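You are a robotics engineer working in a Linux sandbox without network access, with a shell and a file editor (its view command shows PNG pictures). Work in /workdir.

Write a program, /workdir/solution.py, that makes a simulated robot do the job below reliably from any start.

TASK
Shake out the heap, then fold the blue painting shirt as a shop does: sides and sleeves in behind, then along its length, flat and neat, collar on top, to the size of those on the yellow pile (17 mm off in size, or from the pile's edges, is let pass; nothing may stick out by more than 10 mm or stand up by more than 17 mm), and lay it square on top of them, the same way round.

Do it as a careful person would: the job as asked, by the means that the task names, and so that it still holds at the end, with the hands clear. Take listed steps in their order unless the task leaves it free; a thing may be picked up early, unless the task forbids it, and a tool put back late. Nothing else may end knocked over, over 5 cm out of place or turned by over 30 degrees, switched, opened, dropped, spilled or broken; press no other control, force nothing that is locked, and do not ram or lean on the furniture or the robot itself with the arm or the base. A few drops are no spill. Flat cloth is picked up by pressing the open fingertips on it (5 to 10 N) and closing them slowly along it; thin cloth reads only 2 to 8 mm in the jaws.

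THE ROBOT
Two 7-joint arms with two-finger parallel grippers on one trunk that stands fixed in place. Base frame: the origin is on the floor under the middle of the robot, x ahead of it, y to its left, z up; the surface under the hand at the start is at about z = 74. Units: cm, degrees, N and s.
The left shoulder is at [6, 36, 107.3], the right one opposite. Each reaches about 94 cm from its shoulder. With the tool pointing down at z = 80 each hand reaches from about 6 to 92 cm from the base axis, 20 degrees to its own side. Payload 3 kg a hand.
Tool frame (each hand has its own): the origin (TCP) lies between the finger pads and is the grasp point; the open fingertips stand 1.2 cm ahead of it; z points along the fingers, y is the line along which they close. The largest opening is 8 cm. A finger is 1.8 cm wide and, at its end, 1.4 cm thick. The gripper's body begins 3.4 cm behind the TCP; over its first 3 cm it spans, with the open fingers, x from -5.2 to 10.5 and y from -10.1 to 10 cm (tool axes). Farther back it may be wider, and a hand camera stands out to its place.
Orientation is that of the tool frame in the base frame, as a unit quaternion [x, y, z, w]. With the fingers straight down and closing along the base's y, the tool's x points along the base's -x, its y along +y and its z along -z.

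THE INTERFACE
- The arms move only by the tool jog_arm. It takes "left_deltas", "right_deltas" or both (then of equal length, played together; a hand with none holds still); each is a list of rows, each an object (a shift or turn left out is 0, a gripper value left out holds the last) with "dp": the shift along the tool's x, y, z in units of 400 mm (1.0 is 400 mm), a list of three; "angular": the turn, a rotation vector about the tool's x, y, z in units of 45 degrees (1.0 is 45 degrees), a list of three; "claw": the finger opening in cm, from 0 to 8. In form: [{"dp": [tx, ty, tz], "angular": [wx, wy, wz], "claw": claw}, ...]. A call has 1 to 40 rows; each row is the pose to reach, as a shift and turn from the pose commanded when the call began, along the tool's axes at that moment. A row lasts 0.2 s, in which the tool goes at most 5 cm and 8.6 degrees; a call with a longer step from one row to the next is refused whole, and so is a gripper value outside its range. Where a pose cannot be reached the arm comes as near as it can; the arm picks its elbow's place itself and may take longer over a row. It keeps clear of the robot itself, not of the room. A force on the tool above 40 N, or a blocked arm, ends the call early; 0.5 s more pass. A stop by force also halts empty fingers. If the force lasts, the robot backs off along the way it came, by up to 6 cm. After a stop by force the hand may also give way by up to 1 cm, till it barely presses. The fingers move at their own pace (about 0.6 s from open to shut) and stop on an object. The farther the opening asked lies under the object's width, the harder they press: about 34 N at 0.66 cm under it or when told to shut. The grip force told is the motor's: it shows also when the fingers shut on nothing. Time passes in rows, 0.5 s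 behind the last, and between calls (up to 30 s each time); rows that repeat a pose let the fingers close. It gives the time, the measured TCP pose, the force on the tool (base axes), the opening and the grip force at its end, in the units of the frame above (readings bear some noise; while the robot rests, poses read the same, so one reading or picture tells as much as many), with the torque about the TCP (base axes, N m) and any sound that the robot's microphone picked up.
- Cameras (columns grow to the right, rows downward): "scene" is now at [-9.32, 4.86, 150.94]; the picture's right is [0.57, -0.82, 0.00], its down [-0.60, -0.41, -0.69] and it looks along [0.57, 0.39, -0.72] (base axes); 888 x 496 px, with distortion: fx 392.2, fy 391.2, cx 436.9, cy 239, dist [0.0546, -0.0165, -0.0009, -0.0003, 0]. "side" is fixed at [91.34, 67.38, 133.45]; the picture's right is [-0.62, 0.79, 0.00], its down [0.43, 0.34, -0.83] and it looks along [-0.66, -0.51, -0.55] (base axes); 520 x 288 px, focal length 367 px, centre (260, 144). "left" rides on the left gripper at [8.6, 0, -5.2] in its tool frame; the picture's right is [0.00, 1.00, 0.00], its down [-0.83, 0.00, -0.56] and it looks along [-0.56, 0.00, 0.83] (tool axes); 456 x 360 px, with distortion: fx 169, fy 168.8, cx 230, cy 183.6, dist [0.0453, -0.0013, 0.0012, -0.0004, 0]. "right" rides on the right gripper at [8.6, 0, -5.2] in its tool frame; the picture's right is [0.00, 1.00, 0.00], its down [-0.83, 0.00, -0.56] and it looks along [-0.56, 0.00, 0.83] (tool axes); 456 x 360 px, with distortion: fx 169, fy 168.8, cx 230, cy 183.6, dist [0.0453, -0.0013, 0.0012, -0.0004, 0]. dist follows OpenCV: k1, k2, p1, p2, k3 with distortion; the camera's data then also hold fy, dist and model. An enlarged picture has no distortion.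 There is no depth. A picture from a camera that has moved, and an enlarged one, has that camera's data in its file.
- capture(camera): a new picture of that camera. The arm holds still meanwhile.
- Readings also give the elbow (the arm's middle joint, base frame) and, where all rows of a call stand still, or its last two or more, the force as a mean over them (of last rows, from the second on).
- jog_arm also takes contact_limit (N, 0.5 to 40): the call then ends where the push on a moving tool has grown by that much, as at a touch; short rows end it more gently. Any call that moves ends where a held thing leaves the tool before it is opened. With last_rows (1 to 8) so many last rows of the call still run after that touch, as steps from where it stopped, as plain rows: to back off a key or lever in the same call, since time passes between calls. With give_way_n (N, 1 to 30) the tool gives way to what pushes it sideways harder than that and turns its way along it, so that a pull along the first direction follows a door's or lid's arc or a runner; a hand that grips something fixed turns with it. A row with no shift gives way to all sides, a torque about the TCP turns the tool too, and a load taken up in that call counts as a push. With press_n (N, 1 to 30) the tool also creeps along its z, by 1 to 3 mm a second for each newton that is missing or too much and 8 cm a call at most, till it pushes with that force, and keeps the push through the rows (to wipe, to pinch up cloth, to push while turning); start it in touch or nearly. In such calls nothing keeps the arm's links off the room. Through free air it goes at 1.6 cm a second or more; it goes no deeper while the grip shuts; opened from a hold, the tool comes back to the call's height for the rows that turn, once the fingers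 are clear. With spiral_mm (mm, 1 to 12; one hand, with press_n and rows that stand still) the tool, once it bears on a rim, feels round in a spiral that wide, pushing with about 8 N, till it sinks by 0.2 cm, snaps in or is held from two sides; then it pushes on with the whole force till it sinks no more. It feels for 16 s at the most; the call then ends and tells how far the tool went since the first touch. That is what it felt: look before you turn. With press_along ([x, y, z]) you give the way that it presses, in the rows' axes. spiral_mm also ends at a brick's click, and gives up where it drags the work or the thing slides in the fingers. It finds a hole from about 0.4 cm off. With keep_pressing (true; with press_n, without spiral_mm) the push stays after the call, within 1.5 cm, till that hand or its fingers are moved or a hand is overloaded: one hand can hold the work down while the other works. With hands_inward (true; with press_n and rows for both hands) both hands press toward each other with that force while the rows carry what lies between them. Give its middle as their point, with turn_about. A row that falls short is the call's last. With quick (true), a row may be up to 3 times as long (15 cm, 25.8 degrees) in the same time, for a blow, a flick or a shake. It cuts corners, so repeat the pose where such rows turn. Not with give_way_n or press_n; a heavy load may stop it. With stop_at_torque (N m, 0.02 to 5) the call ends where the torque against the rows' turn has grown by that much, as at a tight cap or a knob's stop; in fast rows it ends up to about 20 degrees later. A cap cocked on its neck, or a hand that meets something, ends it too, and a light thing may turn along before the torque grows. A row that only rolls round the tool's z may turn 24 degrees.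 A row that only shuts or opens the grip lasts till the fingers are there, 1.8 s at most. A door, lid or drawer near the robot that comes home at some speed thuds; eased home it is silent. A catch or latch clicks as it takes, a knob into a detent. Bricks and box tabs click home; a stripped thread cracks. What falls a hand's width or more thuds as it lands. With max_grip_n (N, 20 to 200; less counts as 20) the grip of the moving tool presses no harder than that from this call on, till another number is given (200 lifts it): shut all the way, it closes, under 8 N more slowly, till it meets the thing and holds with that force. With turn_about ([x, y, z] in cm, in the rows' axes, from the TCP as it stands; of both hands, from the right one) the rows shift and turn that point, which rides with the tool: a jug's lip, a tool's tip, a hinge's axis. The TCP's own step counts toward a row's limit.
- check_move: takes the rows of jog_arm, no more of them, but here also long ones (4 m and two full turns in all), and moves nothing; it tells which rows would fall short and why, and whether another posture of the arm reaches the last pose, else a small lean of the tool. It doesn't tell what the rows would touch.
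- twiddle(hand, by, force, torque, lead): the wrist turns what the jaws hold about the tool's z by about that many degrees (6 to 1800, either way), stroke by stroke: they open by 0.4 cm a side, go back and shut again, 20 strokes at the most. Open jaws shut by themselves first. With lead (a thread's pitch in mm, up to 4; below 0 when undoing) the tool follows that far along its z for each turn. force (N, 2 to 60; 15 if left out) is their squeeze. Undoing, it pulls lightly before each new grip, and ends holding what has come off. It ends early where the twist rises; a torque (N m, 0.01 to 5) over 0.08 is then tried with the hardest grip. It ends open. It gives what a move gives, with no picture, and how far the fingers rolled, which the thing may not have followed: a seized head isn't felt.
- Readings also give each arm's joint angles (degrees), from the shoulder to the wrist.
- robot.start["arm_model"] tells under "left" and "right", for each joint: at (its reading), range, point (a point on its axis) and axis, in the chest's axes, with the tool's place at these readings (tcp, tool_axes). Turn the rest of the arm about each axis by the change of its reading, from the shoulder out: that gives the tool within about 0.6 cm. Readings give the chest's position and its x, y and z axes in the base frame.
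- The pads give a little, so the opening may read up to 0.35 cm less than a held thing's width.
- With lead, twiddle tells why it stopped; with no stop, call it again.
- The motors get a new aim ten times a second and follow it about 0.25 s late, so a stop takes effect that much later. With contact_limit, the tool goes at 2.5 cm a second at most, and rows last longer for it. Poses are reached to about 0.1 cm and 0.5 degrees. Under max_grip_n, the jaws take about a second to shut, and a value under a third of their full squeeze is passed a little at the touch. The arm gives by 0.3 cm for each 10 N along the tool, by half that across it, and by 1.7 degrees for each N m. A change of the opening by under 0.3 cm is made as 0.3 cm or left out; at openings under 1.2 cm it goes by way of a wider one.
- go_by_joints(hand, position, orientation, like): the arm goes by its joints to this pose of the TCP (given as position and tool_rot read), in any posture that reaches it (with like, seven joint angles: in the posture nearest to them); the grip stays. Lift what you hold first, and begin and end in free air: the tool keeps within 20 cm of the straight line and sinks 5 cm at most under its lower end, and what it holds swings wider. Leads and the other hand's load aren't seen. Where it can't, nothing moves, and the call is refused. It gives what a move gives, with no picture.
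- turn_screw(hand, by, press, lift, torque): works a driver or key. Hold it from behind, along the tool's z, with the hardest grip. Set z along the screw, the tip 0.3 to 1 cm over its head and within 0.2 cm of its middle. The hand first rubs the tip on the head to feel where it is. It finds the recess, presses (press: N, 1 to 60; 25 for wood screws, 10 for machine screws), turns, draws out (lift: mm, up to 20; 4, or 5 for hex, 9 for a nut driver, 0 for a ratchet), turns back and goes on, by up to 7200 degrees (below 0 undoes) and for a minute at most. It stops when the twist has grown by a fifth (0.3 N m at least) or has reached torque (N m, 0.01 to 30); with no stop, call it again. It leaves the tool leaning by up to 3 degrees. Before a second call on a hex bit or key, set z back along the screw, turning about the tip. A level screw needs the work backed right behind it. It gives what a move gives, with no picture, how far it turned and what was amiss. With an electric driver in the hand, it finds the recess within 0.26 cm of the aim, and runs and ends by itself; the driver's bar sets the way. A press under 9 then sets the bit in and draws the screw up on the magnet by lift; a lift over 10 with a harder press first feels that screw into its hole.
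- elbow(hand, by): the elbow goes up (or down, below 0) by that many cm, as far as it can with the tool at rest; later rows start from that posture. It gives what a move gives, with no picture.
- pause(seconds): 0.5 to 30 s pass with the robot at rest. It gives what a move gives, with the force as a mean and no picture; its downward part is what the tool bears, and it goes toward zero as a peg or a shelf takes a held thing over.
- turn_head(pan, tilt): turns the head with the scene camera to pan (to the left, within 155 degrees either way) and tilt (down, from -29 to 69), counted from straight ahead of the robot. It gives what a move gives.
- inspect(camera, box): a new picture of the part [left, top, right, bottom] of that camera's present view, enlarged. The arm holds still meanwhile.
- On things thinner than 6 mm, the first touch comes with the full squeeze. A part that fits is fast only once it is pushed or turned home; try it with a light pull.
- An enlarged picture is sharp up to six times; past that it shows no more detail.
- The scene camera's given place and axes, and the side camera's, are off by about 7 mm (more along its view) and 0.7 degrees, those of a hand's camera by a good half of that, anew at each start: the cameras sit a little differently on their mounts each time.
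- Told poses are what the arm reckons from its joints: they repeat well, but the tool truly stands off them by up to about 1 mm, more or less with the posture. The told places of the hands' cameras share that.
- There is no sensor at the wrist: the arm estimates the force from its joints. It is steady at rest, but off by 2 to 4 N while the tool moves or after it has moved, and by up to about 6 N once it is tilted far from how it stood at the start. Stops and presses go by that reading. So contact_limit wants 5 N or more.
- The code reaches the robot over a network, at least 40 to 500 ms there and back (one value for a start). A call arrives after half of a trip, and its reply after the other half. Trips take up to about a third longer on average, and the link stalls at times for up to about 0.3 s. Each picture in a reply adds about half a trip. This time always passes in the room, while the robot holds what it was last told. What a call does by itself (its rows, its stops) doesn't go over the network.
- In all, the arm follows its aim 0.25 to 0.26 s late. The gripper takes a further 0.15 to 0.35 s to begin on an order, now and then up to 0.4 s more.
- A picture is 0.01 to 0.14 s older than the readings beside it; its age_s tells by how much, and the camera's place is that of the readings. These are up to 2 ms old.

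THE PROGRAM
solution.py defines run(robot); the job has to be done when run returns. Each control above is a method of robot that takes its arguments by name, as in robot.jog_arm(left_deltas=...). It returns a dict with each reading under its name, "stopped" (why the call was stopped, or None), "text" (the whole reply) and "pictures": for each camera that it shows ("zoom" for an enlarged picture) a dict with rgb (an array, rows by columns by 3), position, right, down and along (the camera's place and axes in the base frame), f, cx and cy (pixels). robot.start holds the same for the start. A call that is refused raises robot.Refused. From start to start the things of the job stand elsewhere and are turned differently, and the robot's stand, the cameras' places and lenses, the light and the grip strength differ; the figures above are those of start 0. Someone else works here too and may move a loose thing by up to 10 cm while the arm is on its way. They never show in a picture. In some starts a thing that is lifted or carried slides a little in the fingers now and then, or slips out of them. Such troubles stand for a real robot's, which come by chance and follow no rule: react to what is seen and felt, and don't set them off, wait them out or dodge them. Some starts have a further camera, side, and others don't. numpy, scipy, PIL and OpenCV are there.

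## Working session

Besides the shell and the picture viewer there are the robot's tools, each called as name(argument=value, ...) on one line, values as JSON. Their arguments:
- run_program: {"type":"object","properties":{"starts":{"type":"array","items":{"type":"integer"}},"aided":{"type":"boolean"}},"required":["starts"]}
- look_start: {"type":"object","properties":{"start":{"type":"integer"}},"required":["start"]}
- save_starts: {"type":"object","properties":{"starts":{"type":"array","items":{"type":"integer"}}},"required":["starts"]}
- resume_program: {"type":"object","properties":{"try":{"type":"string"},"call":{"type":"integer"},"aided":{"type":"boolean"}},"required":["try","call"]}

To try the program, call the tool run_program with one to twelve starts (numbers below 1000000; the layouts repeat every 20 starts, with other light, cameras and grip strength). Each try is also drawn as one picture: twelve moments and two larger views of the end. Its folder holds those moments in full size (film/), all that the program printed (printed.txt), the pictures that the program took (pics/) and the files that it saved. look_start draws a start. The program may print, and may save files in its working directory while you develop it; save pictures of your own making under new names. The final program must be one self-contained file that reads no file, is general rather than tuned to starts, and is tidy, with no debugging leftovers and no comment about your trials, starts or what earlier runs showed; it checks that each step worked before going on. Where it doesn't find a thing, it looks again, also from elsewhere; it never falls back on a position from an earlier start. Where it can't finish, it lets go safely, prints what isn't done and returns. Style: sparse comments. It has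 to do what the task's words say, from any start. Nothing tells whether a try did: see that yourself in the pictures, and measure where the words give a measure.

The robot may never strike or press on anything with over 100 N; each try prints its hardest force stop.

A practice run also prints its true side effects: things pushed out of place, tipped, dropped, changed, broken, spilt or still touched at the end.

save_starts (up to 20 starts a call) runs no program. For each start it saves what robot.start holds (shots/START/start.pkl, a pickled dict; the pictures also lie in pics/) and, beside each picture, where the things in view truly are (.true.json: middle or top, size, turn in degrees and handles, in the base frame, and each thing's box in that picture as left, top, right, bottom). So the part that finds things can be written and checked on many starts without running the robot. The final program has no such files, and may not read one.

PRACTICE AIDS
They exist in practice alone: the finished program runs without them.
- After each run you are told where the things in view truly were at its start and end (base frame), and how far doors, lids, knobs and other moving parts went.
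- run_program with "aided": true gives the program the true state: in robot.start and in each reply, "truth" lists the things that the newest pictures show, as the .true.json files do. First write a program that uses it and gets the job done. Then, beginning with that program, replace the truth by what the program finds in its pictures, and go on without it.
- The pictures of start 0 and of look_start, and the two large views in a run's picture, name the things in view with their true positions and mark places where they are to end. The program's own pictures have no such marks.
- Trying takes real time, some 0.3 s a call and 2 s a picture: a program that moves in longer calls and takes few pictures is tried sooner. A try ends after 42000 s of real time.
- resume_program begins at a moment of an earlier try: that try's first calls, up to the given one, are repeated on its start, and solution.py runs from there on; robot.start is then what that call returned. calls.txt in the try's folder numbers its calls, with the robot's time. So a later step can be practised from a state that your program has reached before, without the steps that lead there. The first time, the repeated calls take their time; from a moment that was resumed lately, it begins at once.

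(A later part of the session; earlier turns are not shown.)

run_program(starts=[0,1,2,3,4,5,6,7,8,9,10,11], aided=true)

```text
start 0: the program ran to its end; ended at 72 s after 39 calls; force stops 0; side effects: none; picture: runs/003_start0/film.png
truly, at the start (base frame, cm): blue painting shirt middle [56.6, 37.7, 77.0], its own corners (two of the hem, then the upper outer ends) [[63.7, 38.5, 74.2], [58.2, 37.9, 74.1], [53.0, 47.9, 74.1], [62.6, 30.2, 74.1]], the middle of its top edge [48.0, 40.4, 74.4], 20% lying open; folded yellow painting shirt middle [59.2, 10.1, 77.1], turned -67.0 degrees; folded yellow painting shirt middle [60.0, 10.8, 75.0], turned -70.0 degrees; orange paint pan middle [54.0, -19.5, 74.7], turned -89.0 degrees
truly, at the end (base frame, cm): blue painting shirt middle [45.8, 69.7, 76.3], its own corners (two of the hem, then the upper outer ends) [[51.9, 76.5, 74.2], [46.8, 69.9, 75.0], [37.1, 74.1, 74.1], [60.5, 66.7, 74.1]], the middle of its top edge [40.3, 71.2, 74.2], 22% lying open; orange paint pan middle [54.0, -19.5, 74.7], turned -89.0 degrees; beige paint pan middle [54.0, -24.7, 74.7], turned -87.0 degrees; blue paint pan middle [54.0, -29.9, 74.7], turned -94.0 degrees; teal paint pan middle [60.5, -19.5, 74.7], turned -86.0 degrees; pink paint pan middle [60.5, -24.7, 74.7], turned -93.0 degrees
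: [[51.1, 47.0, 74.1], [50.3, 49.3, 76.1], [44.9, 52.2, 74.0], [49.1, 30.6, 74.1]], 'lies_open': 0.21, 'neck': [40.6, 51.2, 74.5]}
[go] t=54.7 real=3019 stop=None l:[ 50.3  70.1 117.7] F[-0.6, -0.3, -0.7] w0.97 r:[ 50.  12. 118.] F[-0.9, 1.1, -2.0] w0.0
   truth {'name': 'blue painting shirt', 'centre': [52.3, 66.2, 110.4], 'corners': [[43.0, 69.2, 108.2], [52.1, 58.8, 113.2], [59.4, 65.4, 95.0], [53.5, 73.9, 101.2]], 'top_z': 121.3, 'own_corners': [[52.7, 73.2, 101.2], [52.6, 67.2, 109.1], [49.1, 69.9, 114.4], [51.7, 62.0, 89.4]], 'lies_open': 0.1, 'neck': [45.8, 69.1, 112.8]}
[shake] t=57.3 real=3133 stop=None l:[ 50.2  70.  117.7] F[-0.6, -0.5, -0.9] w0.97 r:[ 50.  12. 118.] F[-1.4, 1.7, -2.3] w0.0
[go] t=59.6 real=3229 stop=None l:[ 66.   72.1 112. ] F[-0.9, -1.2, -1.1] w0.97 r:[ 66.   14.  112.1] F[1.8, 0.1, -0.9] w0.0
   truth {'name': 'blue painting shirt', 'centre': [67.7, 68.8, 104.2], 'corners': [[59.5, 72.6, 102.7], [68.4, 61.0, 107.0], [74.1, 69.3, 88.4], [66.3, 76.1, 95.2]], 'top_z': 115.3, 'own_corners': [[65.9, 75.2, 94.7], [68.6, 68.5, 102.6], [64.8, 72.0, 108.7], [66.2, 66.8, 82.7]], 'lies_open': 0.09, 'neck': [61.4, 70.9, 107.1]}
[go] t=64.3 real=3390 stop=None l:[38.2 74.1 76.9] F[-1.1, -2.3, 1.6] w0.97 r:[38.1 16.1 76.8] F[-0.5, 1.3, -0.7] w0.0
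[go] t=66.6 real=3445 stop=None l:[38.2 74.1 88.8] F[-1.4, 0.4, -1.4] w7.98 r:[38.1 16.  88.9] F[-0.1, 1.0, -1.0] w7.96
[go] t=70.5 real=3460 stop=None l:[ 62.   42.1 119.9] F[-0.3, -1.1, -0.5] w7.98 r:[ 35.  -14.9 110. ] F[0.1, 1.3, -0.4] w7.96
   truth {'name': 'blue painting shirt', 'centre': [45.8, 69.7, 76.3], 'corners': [[35.2, 76.3, 75.6], [37.5, 64.3, 77.6], [62.8, 65.2, 76.4], [63.0, 69.8, 75.0]], 'top_z': 81.1, 'own_corners': [[51.9, 76.5, 74.2], [46.8, 69.9, 75.0], [37.1, 74.1, 74.1], [60.5, 66.7, 74.1]], 'lies_open': 0.22, 'neck': [40.3, 71.2, 74.2]}
   truth {'name': 'blue painting shirt', 'centre': [45.8, 69.7, 76.3], 'corners': [[35.2, 76.3, 75.6], [37.5, 64.3, 77.6], [62.8, 65.2, 76.4], [63.0, 69.8, 75.0]], 'top_z': 81.1, 'own_corners': [[51.9, 76.5, 74.2], [46.8, 69.9, 75.0], [37.1, 74.1, 74.1], [60.5, 66.7, 74.1]], 'lies_open': 0.22, 'neck': [40.3, 71.2, 74.2]}
   truth {'name': 'blue painting shirt', 'centre': [45.8, 69.7, 76.3], 'corners': [[35.2, 76.3, 75.6], [37.5, 64.3, 77.6], [62.8, 65.2, 76.4], [63.0, 69.8, 75.0]], 'top_z': 81.1, 'own_corners': [[51.9, 76.5, 74.2], [46.8, 69.9, 75.0], [37.1, 74.1, 74.1], [60.5, 66.7, 74.1]], 'lies_open': 0.22, 'neck': [40.3, 71.2, 74.2]}

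start 1: the program ran to its end; ended at 61 s after 39 calls; force stops 0; side effects: none; picture: runs/003_start1/film.png
truly, at the start (base frame, cm): blue painting shirt middle [58.4, 40.3, 77.0], its own corners (two of the hem, then the upper outer ends) [[51.3, 39.5, 74.2], [56.8, 40.1, 74.1], [62.0, 30.1, 74.1], [52.4, 47.8, 74.1]], the middle of its top edge [67.0, 37.6, 74.4], 20% lying open; folded yellow painting shirt middle [68.3, 8.8, 77.1], turned -86.0 degrees; folded yellow painting shirt middle [69.5, 9.4, 75.0], turned -89.0 degrees; teal paint pan middle [60.5, -19.5, 74.7], turned -86.0 degrees; brown paint pan middle [67.0, -19.5, 74.7], turned -92.0 degrees; orange paint pan middle [54.0, -19.5, 74.7], turned -89.0 degrees; purple paint pan middle [73.5, -19.5, 74.7], turned -89.0 degrees; pink paint pan middle [60.5, -24.7, 74.7], turned -93.0 degrees
truly, at the end (base frame, cm): blue painting shirt middle [46.2, 71.9, 76.0], its own corners (two of the hem, then the upper outer ends) [[54.0, 65.5, 74.9], [46.1, 68.7, 76.5], [58.7, 72.5, 74.5], [50.7, 67.9, 74.1]], the middle of its top edge [54.5, 79.0, 74.9], 24% lying open; orange paint pan middle [54.0, -19.5, 74.7], turned -89.0 degrees; beige paint pan middle [54.0, -24.7, 74.7], turned -87.0 degrees; blue paint pan middle [54.0, -29.9, 74.7], turned -94.0 degrees; teal paint pan middle [60.5, -19.5, 74.7], turned -86.0 degrees; pink paint pan middle [60.5, -24.7, 74.7], turned -93.0 degrees
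: 79.7, 'own_corners': [[41.5, 35.1, 74.6], [43.0, 45.0, 74.6], [52.9, 43.3, 74.2], [47.3, 32.3, 75.1]], 'lies_open': 0.22, 'neck': [56.8, 50.7, 75.2]}
[go] t=46.9 real=2965 stop=None l:[ 49.9  70.3 117.8] F[0.1, -0.8, -0.5] w0.57 r:[ 49.9  12.  118. ] F[3.0, -2.4, 1.6] w0.0
   truth {'name': 'blue painting shirt', 'centre': [48.4, 70.2, 104.7], 'corners': [[38.4, 64.5, 97.6], [51.7, 64.2, 98.8], [59.3, 71.3, 96.2], [45.4, 80.0, 94.5]], 'top_z': 118.9, 'own_corners': [[48.9, 65.2, 95.7], [45.6, 68.6, 103.9], [58.1, 70.8, 95.3], [40.5, 66.7, 88.7]], 'lies_open': 0.13, 'neck': [49.8, 76.2, 94.6]}
[shake] t=49.1 real=3055 stop=None l:[ 50.   70.3 117.8] F[-0.4, -0.6, 0.6] w0.54 r:[ 50.   11.9 118. ] F[4.1, -0.9, 2.2] w0.0
[go] t=50.8 real=3120 stop=None l:[ 66.   72.3 112. ] F[-1.5, -0.6, -1.1] w0.54 r:[ 66.  14. 112.] F[4.1, -0.3, 0.7] w0.0
   truth {'name': 'blue painting shirt', 'centre': [64.5, 71.9, 98.5], 'corners': [[54.3, 66.2, 91.8], [67.6, 66.0, 92.2], [72.4, 75.3, 90.2], [59.9, 79.4, 87.6]], 'top_z': 113.1, 'own_corners': [[65.6, 66.9, 89.7], [61.8, 70.2, 98.0], [72.0, 71.9, 88.9], [56.0, 68.3, 82.8]], 'lies_open': 0.12, 'neck': [65.0, 77.1, 88.3]}
[go] t=54.6 real=3271 stop=None l:[38.  74.3 77.2] F[0.8, -1.2, 2.8] w0.54 r:[37.8 15.9 77.1] F[0.6, 1.4, 0.8] w0.0
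[go] t=57.0 real=3354 stop=None l:[38.  74.3 89. ] F[-1.5, -0.4, 0.2] w8.01 r:[37.9 15.8 89. ] F[0.7, 0.8, 0.7] w8.01
[go] t=60.1 real=3373 stop=None l:[ 62.   42.  120.1] F[-0.7, 0.1, -0.5] w8.01 r:[ 35. -15. 110.] F[-0.2, 0.1, 0.4] w8.01
   truth {'name': 'blue painting shirt', 'centre': [46.2, 71.9, 76.0], 'corners': [[37.2, 66.3, 75.8], [51.1, 62.0, 74.2], [56.5, 80.2, 74.3], [36.7, 76.6, 75.3]], 'top_z': 80.1, 'own_corners': [[54.0, 65.5, 74.9], [46.1, 68.7, 76.5], [58.7, 72.5, 74.5], [50.7, 67.9, 74.1]], 'lies_open': 0.24, 'neck': [54.5, 79.0, 74.9]}
   truth {'name': 'blue painting shirt', 'centre': [46.2, 71.9, 76.0], 'corners': [[37.2, 66.3, 75.8], [51.1, 62.0, 74.2], [56.5, 80.2, 74.3], [36.7, 76.6, 75.3]], 'top_z': 80.1, 'own_corners': [[54.0, 65.5, 74.9], [46.1, 68.7, 76.5], [58.7, 72.5, 74.5], [50.7, 67.9, 74.1]], 'lies_open': 0.24, 'neck': [54.5, 79.0, 74.9]}
   truth {'name': 'blue painting shirt', 'centre': [46.2, 71.9, 76.0], 'corners': [[37.2, 66.3, 75.8], [51.1, 62.0, 74.2], [56.5, 80.2, 74.3], [36.7, 76.6, 75.3]], 'top_z': 80.1, 'own_corners': [[54.0, 65.5, 74.9], [46.1, 68.7, 76.5], [58.7, 72.5, 74.5], [50.7, 67.9, 74.1]], 'lies_open': 0.24, 'neck': [54.5, 79.0, 74.9]}

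start 2: the program ran to its end; ended at 62 s after 39 calls; force stops 0; side effects: none; picture: runs/003_start2/film.png
truly, at the start (base frame, cm): blue painting shirt middle [56.6, 37.7, 77.0], its own corners (two of the hem, then the upper outer ends) [[63.7, 38.5, 74.2], [58.2, 37.9, 74.1], [53.0, 47.9, 74.1], [62.6, 30.2, 74.1]], the middle of its top edge [48.0, 40.4, 74.4], 20% lying open; folded yellow painting shirt middle [56.6, 4.0, 77.1], turned -121.0 degrees; folded yellow painting shirt middle [57.5, 4.2, 75.0], turned -124.0 degrees; orange paint pan middle [54.0, -19.5, 74.7], turned -89.0 degrees; teal paint pan middle [60.5, -19.5, 74.7], turned -86.0 degrees
truly, at the end (base frame, cm): blue painting shirt middle [43.3, 43.8, 76.3], its own corners (two of the hem, then the upper outer ends) [[50.0, 49.8, 74.2], [43.5, 45.6, 74.7], [39.2, 46.8, 74.6], [60.6, 39.5, 74.1]], the middle of its top edge [42.6, 47.2, 74.2], 23% lying open; orange paint pan middle [54.0, -19.5, 74.7], turned -89.0 degrees; beige paint pan middle [54.0, -24.7, 74.7], turned -87.0 degrees; blue paint pan middle [54.0, -29.9, 74.7], turned -94.0 degrees; folded yellow painting shirt middle [56.6, 4.0, 77.1], turned -121.0 degrees; teal paint pan middle [60.5, -19.5, 74.7], turned -86.0 degrees; pink paint pan middle [60.5, -24.7, 74.7], turned -93.0 degrees
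orners': [[59.9, 45.3, 74.1], [54.0, 46.7, 74.6], [49.6, 52.7, 74.1], [52.7, 32.4, 74.1]], 'lies_open': 0.2, 'neck': [47.7, 53.2, 74.6]}
[go] t=46.4 real=2788 stop=None l:[ 50.1  44.9 117.7] F[-1.7, 0.9, -0.5] w0.97 r:[ 50.  12. 118.] F[3.8, -0.9, -0.4] w0.0
   truth {'name': 'blue painting shirt', 'centre': [50.0, 40.7, 111.3], 'corners': [[42.3, 44.7, 105.1], [46.3, 34.7, 114.2], [59.1, 38.9, 98.4], [50.4, 48.0, 117.5]], 'top_z': 121.2, 'own_corners': [[53.0, 45.9, 103.8], [50.6, 40.4, 110.2], [49.0, 43.2, 113.5], [53.9, 37.2, 90.1]], 'lies_open': 0.11, 'neck': [45.7, 45.6, 109.0]}
[shake] t=48.9 real=2944 stop=None l:[ 50.1  44.9 117.7] F[-1.9, 0.8, -0.1] w0.97 r:[ 50.   12.1 118. ] F[1.6, -1.2, -1.6] w0.0
[go] t=51.0 real=3061 stop=None l:[ 65.9  47.  112. ] F[0.1, 0.4, -0.7] w0.97 r:[ 65.9  14.  112. ] F[2.6, 0.6, 1.0] w0.0
   truth {'name': 'blue painting shirt', 'centre': [65.9, 42.9, 105.2], 'corners': [[58.5, 46.2, 98.6], [65.0, 36.1, 107.2], [75.1, 41.4, 91.7], [66.2, 50.1, 111.8]], 'top_z': 115.4, 'own_corners': [[68.4, 48.4, 97.6], [66.5, 43.2, 104.4], [64.9, 45.3, 107.8], [70.6, 40.1, 83.7]], 'lies_open': 0.11, 'neck': [61.8, 47.2, 102.5]}
[go] t=54.9 real=3261 stop=None l:[37.9 49.  77.1] F[-0.3, 0.4, 2.0] w0.97 r:[38.1 16.1 77. ] F[4.5, -0.2, 0.7] w0.0
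[go] t=58.1 real=3331 stop=None l:[38.1 49.1 89. ] F[-0.8, 0.7, -0.7] w7.97 r:[38.1 16.1 89. ] F[2.9, -1.4, -0.4] w7.99
[go] t=62.0 real=3339 stop=None l:[ 62.1  41.9 120. ] F[0.7, 0.2, 0.1] w7.97 r:[ 35.1 -15.  110. ] F[2.7, 0.7, -0.8] w7.99
   truth {'name': 'blue painting shirt', 'centre': [43.3, 43.8, 76.3], 'corners': [[33.7, 39.4, 75.3], [62.3, 37.8, 74.9], [63.1, 40.8, 74.7], [37.3, 52.0, 75.6]], 'top_z': 81.1, 'own_corners': [[50.0, 49.8, 74.2], [43.5, 45.6, 74.7], [39.2, 46.8, 74.6], [60.6, 39.5, 74.1]], 'lies_open': 0.23, 'neck': [42.6, 47.2, 74.2]}
   truth {'name': 'blue painting shirt', 'centre': [43.3, 43.8, 76.3], 'corners': [[33.7, 39.4, 75.3], [62.3, 37.8, 74.9], [63.1, 40.8, 74.7], [37.3, 52.0, 75.6]], 'top_z': 81.1, 'own_corners': [[50.0, 49.8, 74.2], [43.5, 45.6, 74.7], [39.2, 46.8, 74.6], [60.6, 39.5, 74.1]], 'lies_open': 0.23, 'neck': [42.6, 47.2, 74.2]}
   truth {'name': 'blue painting shirt', 'centre': [43.3, 43.8, 76.3], 'corners': [[33.7, 39.4, 75.3], [62.3, 37.8, 74.9], [63.1, 40.8, 74.7], [37.3, 52.0, 75.6]], 'top_z': 81.1, 'own_corners': [[50.0, 49.8, 74.2], [43.5, 45.6, 74.7], [39.2, 46.8, 74.6], [60.6, 39.5, 74.1]], 'lies_open': 0.23, 'neck': [42.6, 47.2, 74.2]}

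start 3: the program ran to its end; ended at 81 s after 39 calls; force stops 0; side effects: none; picture: runs/003_start3/film.png
truly, at the start (base frame, cm): blue painting shirt middle [58.4, 40.3, 77.0], its own corners (two of the hem, then the upper outer ends) [[51.3, 39.5, 74.2], [56.8, 40.1, 74.1], [62.0, 30.1, 74.1], [52.4, 47.8, 74.1]], the middle of its top edge [67.0, 37.6, 74.4], 20% lying open; folded yellow painting shirt middle [64.2, 7.7, 77.1], turned -92.0 degrees; folded yellow painting shirt middle [65.2, 7.8, 75.0], turned -95.0 degrees; orange paint pan middle [54.0, -19.5, 74.7], turned -89.0 degrees; teal paint pan middle [60.5, -19.5, 74.7], turned -86.0 degrees; brown paint pan middle [67.0, -19.5, 74.7], turned -92.0 degrees; beige paint pan middle [54.0, -24.7, 74.7], turned -87.0 degrees; pink paint pan middle [60.5, -24.7, 74.7], turned -93.0 degrees; purple paint pan middle [73.5, -19.5, 74.7], turned -89.0 degrees; yellow paint pan middle [67.0, -24.7, 74.7], turned -90.0 degrees; green paint pan middle [73.5, -24.7, 74.7], turned -87.0 degrees; blue paint pan middle [54.0, -29.9, 74.7], turned -94.0 degrees; grey paint pan middle [60.5, -29.9, 74.7], turned -91.0 degrees
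truly, at the end (base frame, cm): blue painting shirt middle [47.7, 73.0, 76.1], its own corners (two of the hem, then the upper outer ends) [[52.0, 69.4, 74.2], [57.3, 61.6, 74.2], [60.4, 73.0, 74.1], [51.0, 74.3, 74.6]], the middle of its top edge [52.7, 71.9, 76.2], 25% lying open; orange paint pan middle [54.0, -19.5, 74.7], turned -89.0 degrees; beige paint pan middle [54.0, -24.7, 74.7], turned -87.0 degrees; blue paint pan middle [54.0, -29.9, 74.7], turned -94.0 degrees; teal paint pan middle [60.5, -19.5, 74.7], turned -86.0 degrees; pink paint pan middle [60.5, -24.7, 74.7], turned -93.0 degrees
_z': 79.8, 'own_corners': [[45.2, 33.5, 74.3], [51.3, 32.5, 74.2], [56.0, 36.7, 74.1], [45.6, 47.4, 74.1]], 'lies_open': 0.23, 'neck': [49.1, 39.7, 74.9]}
[go] t=62.9 real=2854 stop=None l:[ 49.8  69.2 117.7] F[1.4, -2.4, -0.4] w0.42 r:[ 50.  12. 118.] F[0.1, 1.5, -1.1] w0.0
   truth {'name': 'blue painting shirt', 'centre': [50.7, 67.9, 104.9], 'corners': [[41.4, 67.6, 100.8], [53.1, 59.2, 98.0], [58.9, 68.8, 104.6], [51.2, 75.1, 99.1]], 'top_z': 118.2, 'own_corners': [[46.5, 65.0, 94.4], [53.8, 62.8, 95.0], [55.5, 68.3, 93.5], [46.6, 70.9, 93.6]], 'lies_open': 0.13, 'neck': [51.1, 67.2, 100.6]}
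[shake] t=66.0 real=2950 stop=None l:[ 49.8  69.3 117.7] F[1.5, 0.2, 1.0] w0.42 r:[ 50.1  12.1 118.1] F[-1.1, 1.1, -1.8] w0.0
[go] t=67.7 real=2999 stop=None l:[ 66.2  71.1 112.1] F[0.9, -2.7, 0.5] w0.42 r:[ 65.9  14.  112. ] F[-1.1, 1.2, -1.2] w0.0
   truth {'name': 'blue painting shirt', 'centre': [67.0, 70.1, 99.0], 'corners': [[57.5, 69.8, 94.9], [67.4, 60.5, 91.9], [75.6, 71.5, 99.0], [67.2, 77.3, 93.0]], 'top_z': 112.5, 'own_corners': [[63.7, 68.9, 87.7], [70.6, 63.3, 88.6], [72.7, 71.1, 87.6], [62.0, 73.8, 87.5]], 'lies_open': 0.13, 'neck': [68.0, 69.4, 94.9]}
[go] t=72.7 real=3155 stop=None l:[37.8 73.2 77.1] F[1.5, -1.6, 1.9] w0.42 r:[38.1 16.1 76.9] F[0.8, 1.6, 0.4] w0.0
[go] t=75.3 real=3242 stop=None l:[37.7 73.2 89. ] F[1.4, -2.4, 0.1] w7.96 r:[38.1 16.1 88.9] F[0.1, 0.1, -0.1] w8.0
[go] t=79.4 real=3255 stop=None l:[ 62.   42.3 120.2] F[-0.8, -2.4, 0.5] w7.96 r:[ 35. -15. 110.] F[0.8, 0.8, 0.7] w8.0
   truth {'name': 'blue painting shirt', 'centre': [47.7, 73.0, 76.1], 'corners': [[37.9, 70.6, 75.0], [57.8, 61.5, 75.2], [61.1, 74.1, 75.0], [38.7, 79.2, 76.4]], 'top_z': 81.4, 'own_corners': [[52.0, 69.4, 74.2], [57.3, 61.6, 74.2], [60.4, 73.0, 74.1], [51.0, 74.3, 74.6]], 'lies_open': 0.25, 'neck': [52.7, 71.9, 76.2]}
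   truth {'name': 'blue painting shirt', 'centre': [47.7, 73.0, 76.1], 'corners': [[37.9, 70.6, 75.0], [57.8, 61.5, 75.2], [61.1, 74.1, 75.0], [38.7, 79.2, 76.4]], 'top_z': 81.4, 'own_corners': [[52.0, 69.4, 74.2], [57.3, 61.6, 74.2], [60.4, 73.0, 74.1], [51.0, 74.3, 74.6]], 'lies_open': 0.25, 'neck': [52.7, 71.9, 76.2]}
   truth {'name': 'blue painting shirt', 'centre': [47.7, 73.0, 76.1], 'corners': [[37.9, 70.6, 75.0], [57.8, 61.5, 75.2], [61.1, 74.1, 75.0], [38.7, 79.2, 76.4]], 'top_z': 81.4, 'own_corners': [[52.0, 69.4, 74.2], [57.3, 61.6, 74.2], [60.4, 73.0, 74.1], [51.0, 74.3, 74.6]], 'lies_open': 0.25, 'neck': [52.7, 71.9, 76.2]}

start 4: the program ran to its end; ended at 71 s after 39 calls; force stops 0; side effects: none; picture: runs/003_start4/film.png
truly, at the start (base frame, cm): blue painting shirt middle [58.4, 40.3, 77.0], its own corners (two of the hem, then the upper outer ends) [[51.3, 39.5, 74.2], [56.8, 40.1, 74.1], [62.0, 30.1, 74.1], [52.4, 47.8, 74.1]], the middle of its top edge [67.0, 37.6, 74.4], 20% lying open; folded yellow painting shirt middle [51.2, 3.4, 77.1], turned -87.0 degrees; folded yellow painting shirt middle [52.3, 3.9, 75.0], turned -90.0 degrees; orange paint pan middle [54.0, -19.5, 74.7], turned -89.0 degrees; teal paint pan middle [60.5, -19.5, 74.7], turned -86.0 degrees; beige paint pan middle [54.0, -24.7, 74.7], turned -87.0 degrees; brown paint pan middle [67.0, -19.5, 74.7], turned -92.0 degrees; pink paint pan middle [60.5, -24.7, 74.7], turned -93.0 degrees
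truly, at the end (base frame, cm): blue painting shirt middle [40.9, 30.2, 75.8], its own corners (two of the hem, then the upper outer ends) [[37.6, 50.5, 74.2], [36.6, 46.9, 74.9], [49.8, 18.6, 74.4], [40.8, 17.0, 74.1]], the middle of its top edge [39.1, 15.9, 74.4], 30% lying open; orange paint pan middle [54.0, -19.5, 74.7], turned -89.0 degrees; folded yellow painting shirt middle [51.2, 3.4, 77.1], turned -87.0 degrees; beige paint pan middle [54.0, -24.7, 74.7], turned -87.0 degrees; blue paint pan middle [54.0, -29.9, 74.7], turned -94.0 degrees; folded yellow painting shirt middle [52.3, 3.9, 75.0], turned -90.0 degrees; teal paint pan middle [60.5, -19.5, 74.7], turned -86.0 degrees; pink paint pan middle [60.5, -24.7, 74.7], turned -93.0 degrees
': [[40.4, 37.3, 75.1], [41.8, 33.0, 74.1], [41.9, 16.9, 83.4], [39.8, 19.5, 86.1]], 'lies_open': 0.17, 'neck': [42.6, 18.4, 90.7]}
[go] t=55.4 real=3120 stop=None l:[ 50.2  45.1 117.8] F[1.2, 3.2, 0.5] w0.78 r:[ 50.  12. 118.] F[-1.6, -2.0, -0.5] w0.75
   truth {'name': 'blue painting shirt', 'centre': [50.6, 26.3, 114.5], 'corners': [[48.5, 46.8, 113.8], [48.9, 10.7, 118.6], [56.0, 13.7, 115.3], [51.6, 47.6, 114.3]], 'top_z': 121.0, 'own_corners': [[48.9, 46.7, 112.7], [49.2, 43.4, 115.3], [50.7, 15.0, 104.0], [48.7, 14.8, 108.7]], 'lies_open': 0.22, 'neck': [49.9, 13.9, 113.7]}
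[shake] t=58.1 real=3220 stop=None l:[ 50.2  45.  117.7] F[1.0, 4.2, -0.7] w0.78 r:[ 50.  12. 118.] F[-2.6, -1.3, -0.9] w0.75
[go] t=60.3 real=3295 stop=None l:[ 65.8  47.1 112.1] F[0.1, 2.9, -0.5] w0.78 r:[ 65.9  14.  112.1] F[-1.6, -1.2, -0.5] w0.75
   truth {'name': 'blue painting shirt', 'centre': [66.7, 28.2, 108.6], 'corners': [[64.3, 48.9, 108.0], [64.6, 12.8, 112.5], [72.3, 15.7, 110.4], [67.2, 49.7, 108.7]], 'top_z': 115.2, 'own_corners': [[64.8, 48.8, 106.9], [64.9, 45.2, 109.5], [68.9, 16.9, 97.8], [66.1, 16.3, 102.5]], 'lies_open': 0.21, 'neck': [66.5, 15.6, 108.0]}
[go] t=64.9 real=3416 stop=None l:[38.2 48.9 76.9] F[0.9, 4.3, -1.1] w0.78 r:[38.1 16.  76.9] F[-1.6, -0.3, 2.2] w0.75
[go] t=67.1 real=3465 stop=None l:[38.2 48.9 88.8] F[0.3, 2.3, -2.0] w7.98 r:[38.1 16.  88.9] F[-0.5, -0.7, 0.0] w8.01
[go] t=70.5 real=3471 stop=None l:[ 62.  42. 120.] F[-0.4, 3.9, -2.0] w7.98 r:[ 35.1 -15.  109.9] F[-1.2, -1.5, 0.4] w8.01
   truth {'name': 'blue painting shirt', 'centre': [40.9, 30.2, 75.8], 'corners': [[35.8, 50.5, 74.6], [40.1, 11.9, 74.2], [50.7, 19.3, 74.3], [41.7, 51.7, 75.4]], 'top_z': 79.5, 'own_corners': [[37.6, 50.5, 74.2], [36.6, 46.9, 74.9], [49.8, 18.6, 74.4], [40.8, 17.0, 74.1]], 'lies_open': 0.3, 'neck': [39.1, 15.9, 74.4]}
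   truth {'name': 'blue painting shirt', 'centre': [40.9, 30.2, 75.8], 'corners': [[35.8, 50.5, 74.6], [40.1, 11.9, 74.2], [50.7, 19.3, 74.3], [41.7, 51.7, 75.4]], 'top_z': 79.5, 'own_corners': [[37.6, 50.5, 74.2], [36.6, 46.9, 74.9], [49.8, 18.6, 74.4], [40.8, 17.0, 74.1]], 'lies_open': 0.3, 'neck': [39.1, 15.9, 74.4]}
   truth {'name': 'blue painting shirt', 'centre': [40.9, 30.2, 75.8], 'corners': [[35.8, 50.5, 74.6], [40.1, 11.9, 74.2], [50.7, 19.3, 74.3], [41.7, 51.7, 75.4]], 'top_z': 79.5, 'own_corners': [[37.6, 50.5, 74.2], [36.6, 46.9, 74.9], [49.8, 18.6, 74.4], [40.8, 17.0, 74.1]], 'lies_open': 0.3, 'neck': [39.1, 15.9, 74.4]}

start 5: the program ran to its end; ended at 71 s after 39 calls; force stops 0; side effects: none; picture: runs/003_start5/film.png
truly, at the start (base frame, cm): blue painting shirt middle [56.6, 37.7, 77.0], its own corners (two of the hem, then the upper outer ends) [[63.7, 38.5, 74.2], [58.2, 37.9, 74.1], [53.0, 47.9, 74.1], [62.6, 30.2, 74.1]], the middle of its top edge [48.0, 40.4, 74.4], 20% lying open; folded yellow painting shirt middle [63.9, 7.5, 77.1], turned -87.0 degrees; folded yellow painting shirt middle [65.0, 8.1, 75.0], turned -89.0 degrees; orange paint pan middle [54.0, -19.5, 74.7], turned -89.0 degrees; teal paint pan middle [60.5, -19.5, 74.7], turned -86.0 degrees; brown paint pan middle [67.0, -19.5, 74.7], turned -92.0 degrees; beige paint pan middle [54.0, -24.7, 74.7], turned -87.0 degrees; pink paint pan middle [60.5, -24.7, 74.7], turned -93.0 degrees; purple paint pan middle [73.5, -19.5, 74.7], turned -89.0 degrees; yellow paint pan middle [67.0, -24.7, 74.7], turned -90.0 degrees; blue paint pan middle [54.0, -29.9, 74.7], turned -94.0 degrees
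truly, at the end (base frame, cm): blue painting shirt middle [42.6, 35.0, 74.9], its own corners (two of the hem, then the upper outer ends) [[54.2, 40.9, 74.6], [38.9, 51.1, 74.6], [57.7, 46.8, 74.1], [38.6, 16.0, 75.7]], the middle of its top edge [51.0, 22.2, 74.4], 50% lying open; orange paint pan middle [54.0, -19.5, 74.7], turned -89.0 degrees; beige paint pan middle [54.0, -24.7, 74.7], turned -87.0 degrees; blue paint pan middle [54.0, -29.9, 74.7], turned -94.0 degrees; teal paint pan middle [60.5, -19.5, 74.7], turned -86.0 degrees; pink paint pan middle [60.5, -24.7, 74.7], turned -93.0 degrees
_corners': [[45.7, 19.9, 74.5], [43.9, 33.0, 74.1], [44.3, 32.2, 74.0], [42.1, 17.3, 95.4]], 'lies_open': 0.2, 'neck': [35.9, 17.6, 74.8]}
[go] t=55.8 real=2425 stop=None l:[ 50.   46.4 117.8] F[1.9, -0.1, -0.5] w0.72 r:[ 50.  12. 118.] F[-3.7, 0.2, -0.2] w0.53
   truth {'name': 'blue painting shirt', 'centre': [50.3, 32.8, 111.1], 'corners': [[48.2, 11.3, 116.0], [53.6, 13.8, 116.3], [55.9, 48.0, 117.5], [45.6, 49.6, 113.5]], 'top_z': 119.7, 'own_corners': [[56.4, 37.1, 101.0], [50.8, 46.5, 116.0], [51.6, 45.7, 114.8], [50.2, 12.5, 116.9]], 'lies_open': 0.25, 'neck': [46.5, 27.0, 101.3]}
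[shake] t=58.6 real=2589 stop=None l:[ 50.1  46.4 117.8] F[0.8, 1.7, -0.2] w0.72 r:[ 50.  12. 118.] F[-4.9, 0.4, -0.6] w0.53
[go] t=60.5 real=2688 stop=None l:[ 66.   48.4 112. ] F[2.1, -0.4, 0.8] w0.72 r:[ 65.9  14.  111.9] F[-4.3, -0.2, 0.2] w0.53
   truth {'name': 'blue painting shirt', 'centre': [64.7, 33.8, 101.6], 'corners': [[61.4, 50.9, 106.3], [64.8, 12.8, 110.6], [70.0, 16.0, 111.0], [71.9, 49.8, 111.4]], 'top_z': 113.8, 'own_corners': [[71.2, 39.3, 94.6], [66.9, 48.5, 110.2], [59.5, 46.0, 81.1], [66.4, 14.4, 110.9]], 'lies_open': 0.25, 'neck': [63.3, 21.6, 89.8]}
[go] t=64.5 real=2873 stop=None l:[38.  50.5 77.1] F[1.7, 0.2, 1.1] w0.72 r:[38.1 16.  77.1] F[-1.3, 1.0, 1.8] w0.53
[go] t=67.6 real=2949 stop=None l:[38.  50.5 89. ] F[0.6, 0.1, 1.5] w8.0 r:[38.2 16.  89. ] F[-3.0, -1.0, 1.0] w7.97
[go] t=70.2 real=2955 stop=None l:[ 62.1  41.9 120. ] F[2.0, 1.3, 1.5] w8.0 r:[ 35.  -15.1 110. ] F[0.0, -0.3, -0.5] w7.97
   truth {'name': 'blue painting shirt', 'centre': [42.6, 35.0, 74.9], 'corners': [[33.9, 53.0, 75.1], [36.4, 12.7, 74.2], [48.5, 17.7, 74.2], [58.2, 48.1, 74.8]], 'top_z': 77.9, 'own_corners': [[54.2, 40.9, 74.6], [38.9, 51.1, 74.6], [57.7, 46.8, 74.1], [38.6, 16.0, 75.7]], 'lies_open': 0.5, 'neck': [51.0, 22.2, 74.4]}
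   truth {'name': 'blue painting shirt', 'centre': [42.6, 35.0, 74.9], 'corners': [[33.9, 53.0, 75.1], [36.4, 12.7, 74.2], [48.5, 17.7, 74.2], [58.2, 48.1, 74.8]], 'top_z': 77.9, 'own_corners': [[54.2, 40.9, 74.6], [38.9, 51.1, 74.6], [57.7, 46.8, 74.1], [38.6, 16.0, 75.7]], 'lies_open': 0.5, 'neck': [51.0, 22.2, 74.4]}
   truth {'name': 'blue painting shirt', 'centre': [42.6, 35.0, 74.9], 'corners': [[33.9, 53.0, 75.1], [36.4, 12.7, 74.2], [48.5, 17.7, 74.2], [58.2, 48.1, 74.8]], 'top_z': 77.9, 'own_corners': [[54.2, 40.9, 74.6], [38.9, 51.1, 74.6], [57.7, 46.8, 74.1], [38.6, 16.0, 75.7]], 'lies_open': 0.5, 'neck': [51.0, 22.2, 74.4]}

start 6: the program ran to its end; ended at 68 s after 39 calls; force stops 0; side effects: none; picture: runs/003_start6/film.png
truly, at the start (base frame, cm): blue painting shirt middle [56.6, 37.8, 77.0], its own corners (two of the hem, then the upper outer ends) [[63.7, 38.6, 74.2], [58.2, 37.9, 74.1], [53.0, 47.9, 74.1], [62.6, 30.2, 74.1]], the middle of its top edge [48.0, 40.4, 74.4], 20% lying open; folded yellow painting shirt middle [51.2, 1.7, 77.1], turned -101.0 degrees; folded yellow painting shirt middle [52.2, 1.5, 75.0], turned -104.0 degrees; orange paint pan middle [54.0, -19.5, 74.7], turned -89.0 degrees; teal paint pan middle [60.5, -19.5, 74.7], turned -86.0 degrees; beige paint pan middle [54.0, -24.7, 74.7], turned -87.0 degrees; brown paint pan middle [67.0, -19.5, 74.7], turned -92.0 degrees; pink paint pan middle [60.5, -24.7, 74.7], turned -93.0 degrees; blue paint pan middle [54.0, -29.9, 74.7], turned -94.0 degrees; yellow paint pan middle [67.0, -24.7, 74.7], turned -90.0 degrees; purple paint pan middle [73.5, -19.5, 74.7], turned -89.0 degrees
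truly, at the end (base frame, cm): blue painting shirt middle [47.2, 63.0, 76.0], its own corners (two of the hem, then the upper outer ends) [[57.0, 69.3, 74.2], [50.2, 61.6, 74.9], [43.4, 72.4, 74.2], [60.5, 57.4, 74.1]], the middle of its top edge [42.1, 65.8, 74.3], 25% lying open; folded yellow painting shirt middle [51.2, 1.7, 77.1], turned -101.0 degrees; orange paint pan middle [54.0, -19.5, 74.7], turned -89.0 degrees; beige paint pan middle [54.0, -24.7, 74.7], turned -87.0 degrees; folded yellow painting shirt middle [52.2, 1.5, 75.0], turned -104.0 degrees; blue paint pan middle [54.0, -29.9, 74.7], turned -94.0 degrees; teal paint pan middle [60.5, -19.5, 74.7], turned -86.0 degrees; pink paint pan middle [60.5, -24.7, 74.7], turned -93.0 degrees
.0, 'own_corners': [[54.8, 45.1, 74.2], [51.4, 48.1, 76.4], [45.0, 46.2, 74.1], [53.7, 32.1, 74.1]], 'lies_open': 0.19, 'neck': [40.7, 51.2, 74.7]}
[go] t=51.8 real=3190 stop=None l:[ 50.   62.3 117.8] F[0.0, 0.6, -1.6] w0.78 r:[ 50.  12. 118.] F[0.7, -0.1, 1.3] w0.0
   truth {'name': 'blue painting shirt', 'centre': [51.3, 58.9, 108.8], 'corners': [[43.7, 62.6, 108.5], [49.9, 51.2, 113.5], [57.5, 53.6, 94.3], [47.7, 68.4, 109.2]], 'top_z': 120.7, 'own_corners': [[53.7, 64.4, 97.3], [51.8, 58.7, 105.5], [46.0, 67.1, 108.4], [49.6, 53.8, 89.7]], 'lies_open': 0.11, 'neck': [45.0, 62.4, 112.8]}
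[shake] t=54.1 real=3286 stop=None l:[ 50.   62.3 117.8] F[0.2, 1.6, -0.6] w0.78 r:[ 50.  12. 118.] F[0.6, 0.2, 2.3] w0.0
[go] t=56.2 real=3370 stop=None l:[ 65.9  64.5 112. ] F[0.2, -0.1, -1.1] w0.78 r:[ 66.   14.1 112.1] F[1.4, 0.2, 2.6] w0.0
   truth {'name': 'blue painting shirt', 'centre': [67.0, 61.8, 102.5], 'corners': [[60.1, 65.6, 102.3], [65.5, 53.9, 107.0], [73.1, 58.2, 87.6], [64.3, 71.9, 103.2]], 'top_z': 114.9, 'own_corners': [[67.7, 67.7, 90.3], [68.0, 60.0, 99.2], [63.0, 71.1, 102.4], [65.5, 57.4, 83.1]], 'lies_open': 0.1, 'neck': [60.9, 65.0, 106.2]}
[go] t=60.9 real=3499 stop=None l:[38.2 66.4 77. ] F[1.5, 0.6, 4.2] w0.78 r:[38.2 16.  76.9] F[-0.1, 0.5, 2.1] w0.0
[go] t=64.2 real=3572 stop=None l:[38.4 66.4 88.8] F[0.0, -0.3, -0.2] w7.97 r:[38.2 16.  88.8] F[-0.2, 1.1, 1.0] w7.95
[go] t=67.1 real=3577 stop=None l:[ 62.   41.9 119.9] F[-0.4, 0.7, 0.4] w7.97 r:[ 35.  -14.9 110. ] F[1.0, 1.1, 0.6] w7.95
   truth {'name': 'blue painting shirt', 'centre': [47.2, 63.0, 76.0], 'corners': [[37.6, 59.8, 76.8], [60.9, 52.4, 74.2], [58.0, 69.8, 74.5], [41.0, 72.0, 74.3]], 'top_z': 80.7, 'own_corners': [[57.0, 69.3, 74.2], [50.2, 61.6, 74.9], [43.4, 72.4, 74.2], [60.5, 57.4, 74.1]], 'lies_open': 0.25, 'neck': [42.1, 65.8, 74.3]}
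   truth {'name': 'blue painting shirt', 'centre': [47.2, 63.0, 76.0], 'corners': [[37.6, 59.8, 76.8], [60.9, 52.4, 74.2], [58.0, 69.8, 74.5], [41.0, 72.0, 74.3]], 'top_z': 80.7, 'own_corners': [[57.0, 69.3, 74.2], [50.2, 61.6, 74.9], [43.4, 72.4, 74.2], [60.5, 57.4, 74.1]], 'lies_open': 0.25, 'neck': [42.1, 65.8, 74.3]}
   truth {'name': 'blue painting shirt', 'centre': [47.2, 63.0, 76.0], 'corners': [[37.6, 59.8, 76.8], [60.9, 52.4, 74.2], [58.0, 69.8, 74.5], [41.0, 72.0, 74.3]], 'top_z': 80.7, 'own_corners': [[57.0, 69.3, 74.2], [50.2, 61.6, 74.9], [43.4, 72.4, 74.2], [60.5, 57.4, 74.1]], 'lies_open': 0.25, 'neck': [42.1, 65.8, 74.3]}

start 7: the program ran to its end; ended at 64 s after 39 calls; force stops 0; side effects: none; picture: runs/003_start7/film.png
truly, at the start (base frame, cm): blue painting shirt middle [56.6, 37.8, 77.0], its own corners (two of the hem, then the upper outer ends) [[63.7, 38.6, 74.2], [58.2, 37.9, 74.1], [53.0, 47.9, 74.1], [62.6, 30.2, 74.1]], the middle of its top edge [48.0, 40.4, 74.4], 20% lying open; folded yellow painting shirt middle [61.8, -0.9, 77.1], turned -84.0 degrees; folded yellow painting shirt middle [63.0, -0.1, 75.0], turned -87.0 degrees; orange paint pan middle [54.0, -19.5, 74.7], turned -89.0 degrees
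truly, at the end (base frame, cm): blue painting shirt middle [45.7, 72.8, 75.8], its own corners (two of the hem, then the upper outer ends) [[49.1, 76.3, 76.9], [45.8, 80.7, 74.2], [52.6, 67.5, 74.1], [58.2, 69.5, 74.2]], the middle of its top edge [52.4, 74.0, 74.2], 27% lying open; orange paint pan middle [54.0, -19.5, 74.7], turned -89.0 degrees; beige paint pan middle [54.0, -24.7, 74.7], turned -87.0 degrees; blue paint pan middle [54.0, -29.9, 74.7], turned -94.0 degrees; teal paint pan middle [60.5, -19.5, 74.7], turned -86.0 degrees; pink paint pan middle [60.5, -24.7, 74.7], turned -93.0 degrees; folded yellow painting shirt middle [61.8, -0.9, 77.1], turned -84.0 degrees
: 79.5, 'own_corners': [[51.9, 55.6, 74.0], [54.3, 52.0, 74.6], [42.7, 40.4, 74.1], [44.8, 32.1, 75.8]], 'lies_open': 0.31, 'neck': [50.3, 36.8, 74.2]}
[go] t=50.5 real=2193 stop=None l:[ 50.   71.2 117.8] F[-1.2, 0.0, -1.4] w0.78 r:[ 50.  12. 118.] F[0.4, -0.4, 0.9] w0.0
   truth {'name': 'blue painting shirt', 'centre': [48.1, 71.5, 103.9], 'corners': [[40.7, 68.4, 96.6], [48.3, 63.0, 89.9], [57.6, 67.2, 112.0], [49.1, 81.9, 93.5]], 'top_z': 119.4, 'own_corners': [[54.2, 73.9, 108.9], [44.4, 78.4, 100.0], [44.6, 67.3, 87.9], [50.1, 68.8, 89.9]], 'lies_open': 0.13, 'neck': [45.4, 74.9, 91.9]}
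[shake] t=52.9 real=2304 stop=None l:[ 49.9  71.2 117.7] F[-0.6, -0.1, -0.6] w0.78 r:[ 50.1  12.  118. ] F[0.1, 0.3, 1.6] w0.0
[go] t=54.2 real=2365 stop=None l:[ 66.  73. 112.] F[-1.4, 0.4, 0.5] w0.78 r:[ 66.   14.  112.1] F[1.4, 0.5, 1.8] w0.0
   truth {'name': 'blue painting shirt', 'centre': [64.9, 72.3, 98.0], 'corners': [[57.6, 73.5, 97.1], [66.9, 63.7, 84.5], [73.2, 69.1, 105.9], [65.4, 81.3, 87.8]], 'top_z': 113.6, 'own_corners': [[70.3, 74.9, 102.7], [61.0, 78.8, 93.6], [63.0, 67.6, 82.2], [68.4, 68.8, 84.7]], 'lies_open': 0.12, 'neck': [63.3, 73.0, 85.8]}
[go] t=58.0 real=2568 stop=None l:[38. 75. 77.] F[-0.7, 0.2, 1.0] w0.78 r:[38.1 16.1 76.7] F[1.9, -1.5, 2.5] w0.0
[go] t=60.1 real=2695 stop=None l:[38.1 75.  88.9] F[-2.1, 0.1, -1.7] w7.94 r:[38.1 16.  88.7] F[1.3, -0.1, 1.2] w7.94
[go] t=63.9 real=2717 stop=None l:[ 62.1  42.2 120.1] F[-0.7, -1.1, 0.0] w7.94 r:[ 35.2 -15.1 110. ] F[-0.4, 0.0, 2.0] w7.94
   truth {'name': 'blue painting shirt', 'centre': [45.7, 72.8, 75.8], 'corners': [[34.7, 70.3, 77.8], [56.1, 63.2, 74.8], [55.0, 81.7, 75.0], [37.9, 83.4, 76.9]], 'top_z': 79.6, 'own_corners': [[49.1, 76.3, 76.9], [45.8, 80.7, 74.2], [52.6, 67.5, 74.1], [58.2, 69.5, 74.2]], 'lies_open': 0.27, 'neck': [52.4, 74.0, 74.2]}
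   truth {'name': 'blue painting shirt', 'centre': [45.7, 72.8, 75.8], 'corners': [[34.7, 70.3, 77.8], [56.1, 63.2, 74.8], [55.0, 81.7, 75.0], [37.9, 83.4, 76.9]], 'top_z': 79.6, 'own_corners': [[49.1, 76.3, 76.9], [45.8, 80.7, 74.2], [52.6, 67.5, 74.1], [58.2, 69.5, 74.2]], 'lies_open': 0.27, 'neck': [52.4, 74.0, 74.2]}
   truth {'name': 'blue painting shirt', 'centre': [45.7, 72.8, 75.8], 'corners': [[34.7, 70.3, 77.8], [56.1, 63.2, 74.8], [55.0, 81.7, 75.0], [37.9, 83.4, 76.9]], 'top_z': 79.6, 'own_corners': [[49.1, 76.3, 76.9], [45.8, 80.7, 74.2], [52.6, 67.5, 74.1], [58.2, 69.5, 74.2]], 'lies_open': 0.27, 'neck': [52.4, 74.0, 74.2]}

start 8: the program ran to its end; ended at 61 s after 39 calls; force stops 0; side effects: none; picture: runs/003_start8/film.png
truly, at the start (base frame, cm): blue painting shirt middle [58.4, 40.3, 77.0], its own corners (two of the hem, then the upper outer ends) [[51.3, 39.5, 74.2], [56.8, 40.1, 74.1], [62.0, 30.1, 74.1], [52.4, 47.8, 74.1]], the middle of its top edge [67.0, 37.6, 74.4], 20% lying open; folded yellow painting shirt middle [58.3, 9.6, 77.1], turned -107.0 degrees; folded yellow painting shirt middle [59.3, 9.7, 75.0], turned -110.0 degrees
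truly, at the end (base frame, cm): blue painting shirt middle [45.1, 45.9, 76.1], its own corners (two of the hem, then the upper outer ends) [[40.4, 41.5, 76.0], [43.3, 45.7, 77.8], [61.4, 45.1, 74.1], [41.3, 42.4, 74.1]], the middle of its top edge [53.5, 45.7, 77.1], 23% lying open; orange paint pan middle [54.0, -19.5, 74.7], turned -89.0 degrees; beige paint pan middle [54.0, -24.7, 74.7], turned -87.0 degrees; blue paint pan middle [54.0, -29.9, 74.7], turned -94.0 degrees; teal paint pan middle [60.5, -19.5, 74.7], turned -86.0 degrees; pink paint pan middle [60.5, -24.7, 74.7], turned -93.0 degrees
corners': [[47.5, 41.5, 77.0], [51.9, 45.8, 75.6], [51.5, 32.5, 74.1], [38.9, 37.4, 74.7]], 'lies_open': 0.23, 'neck': [56.0, 36.0, 75.5]}
[go] t=47.2 real=2098 stop=None l:[ 50.   44.9 117.7] F[0.2, 1.1, -1.5] w1.1 r:[ 50.2  12.  117.9] F[-0.7, 1.6, -1.1] w0.0
   truth {'name': 'blue painting shirt', 'centre': [50.5, 41.9, 109.2], 'corners': [[44.0, 39.4, 104.2], [49.6, 33.1, 99.5], [56.7, 43.4, 110.1], [52.1, 49.3, 111.2]], 'top_z': 120.5, 'own_corners': [[48.6, 37.4, 113.8], [52.8, 41.1, 114.2], [50.7, 41.1, 88.8], [44.2, 39.0, 103.5]], 'lies_open': 0.1, 'neck': [53.0, 42.3, 101.8]}
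[shake] t=50.0 real=2322 stop=None l:[ 50.   44.9 117.7] F[-0.7, 1.3, 1.5] w1.1 r:[ 50.1  12.  117.9] F[-2.1, 0.5, -1.0] w0.0
[go] t=51.4 real=2438 stop=None l:[ 66.   47.  112.1] F[-3.0, 0.7, 1.8] w1.1 r:[ 65.9  14.1 112. ] F[-1.2, 2.4, 0.9] w0.0
   truth {'name': 'blue painting shirt', 'centre': [66.8, 44.3, 103.3], 'corners': [[59.7, 41.5, 98.4], [69.7, 37.2, 105.0], [72.2, 49.2, 103.1], [65.6, 50.9, 112.4]], 'top_z': 114.8, 'own_corners': [[65.0, 39.6, 107.7], [68.8, 43.5, 108.3], [68.3, 44.8, 82.8], [59.9, 41.2, 97.7]], 'lies_open': 0.1, 'neck': [70.1, 44.8, 96.1]}
[go] t=55.1 real=2725 stop=None l:[37.8 49.1 77. ] F[-0.2, 0.3, 2.8] w1.1 r:[38.2 15.9 76.9] F[-0.3, 1.8, 0.1] w0.0
[go] t=57.4 real=2830 stop=None l:[37.8 49.1 88.9] F[-0.9, 1.2, 1.3] w8.01 r:[38.2 16.  88.8] F[1.1, -1.2, -0.6] w8.01
[go] t=60.5 real=2852 stop=None l:[ 62.   41.9 120.1] F[-1.7, -0.4, -1.4] w8.01 r:[ 34.9 -15.  110.1] F[1.8, -0.2, 0.7] w8.01
   truth {'name': 'blue painting shirt', 'centre': [45.1, 45.9, 76.1], 'corners': [[36.5, 41.4, 75.6], [58.4, 39.3, 75.1], [62.0, 46.4, 74.8], [36.6, 53.1, 76.5]], 'top_z': 80.8, 'own_corners': [[40.4, 41.5, 76.0], [43.3, 45.7, 77.8], [61.4, 45.1, 74.1], [41.3, 42.4, 74.1]], 'lies_open': 0.23, 'neck': [53.5, 45.7, 77.1]}
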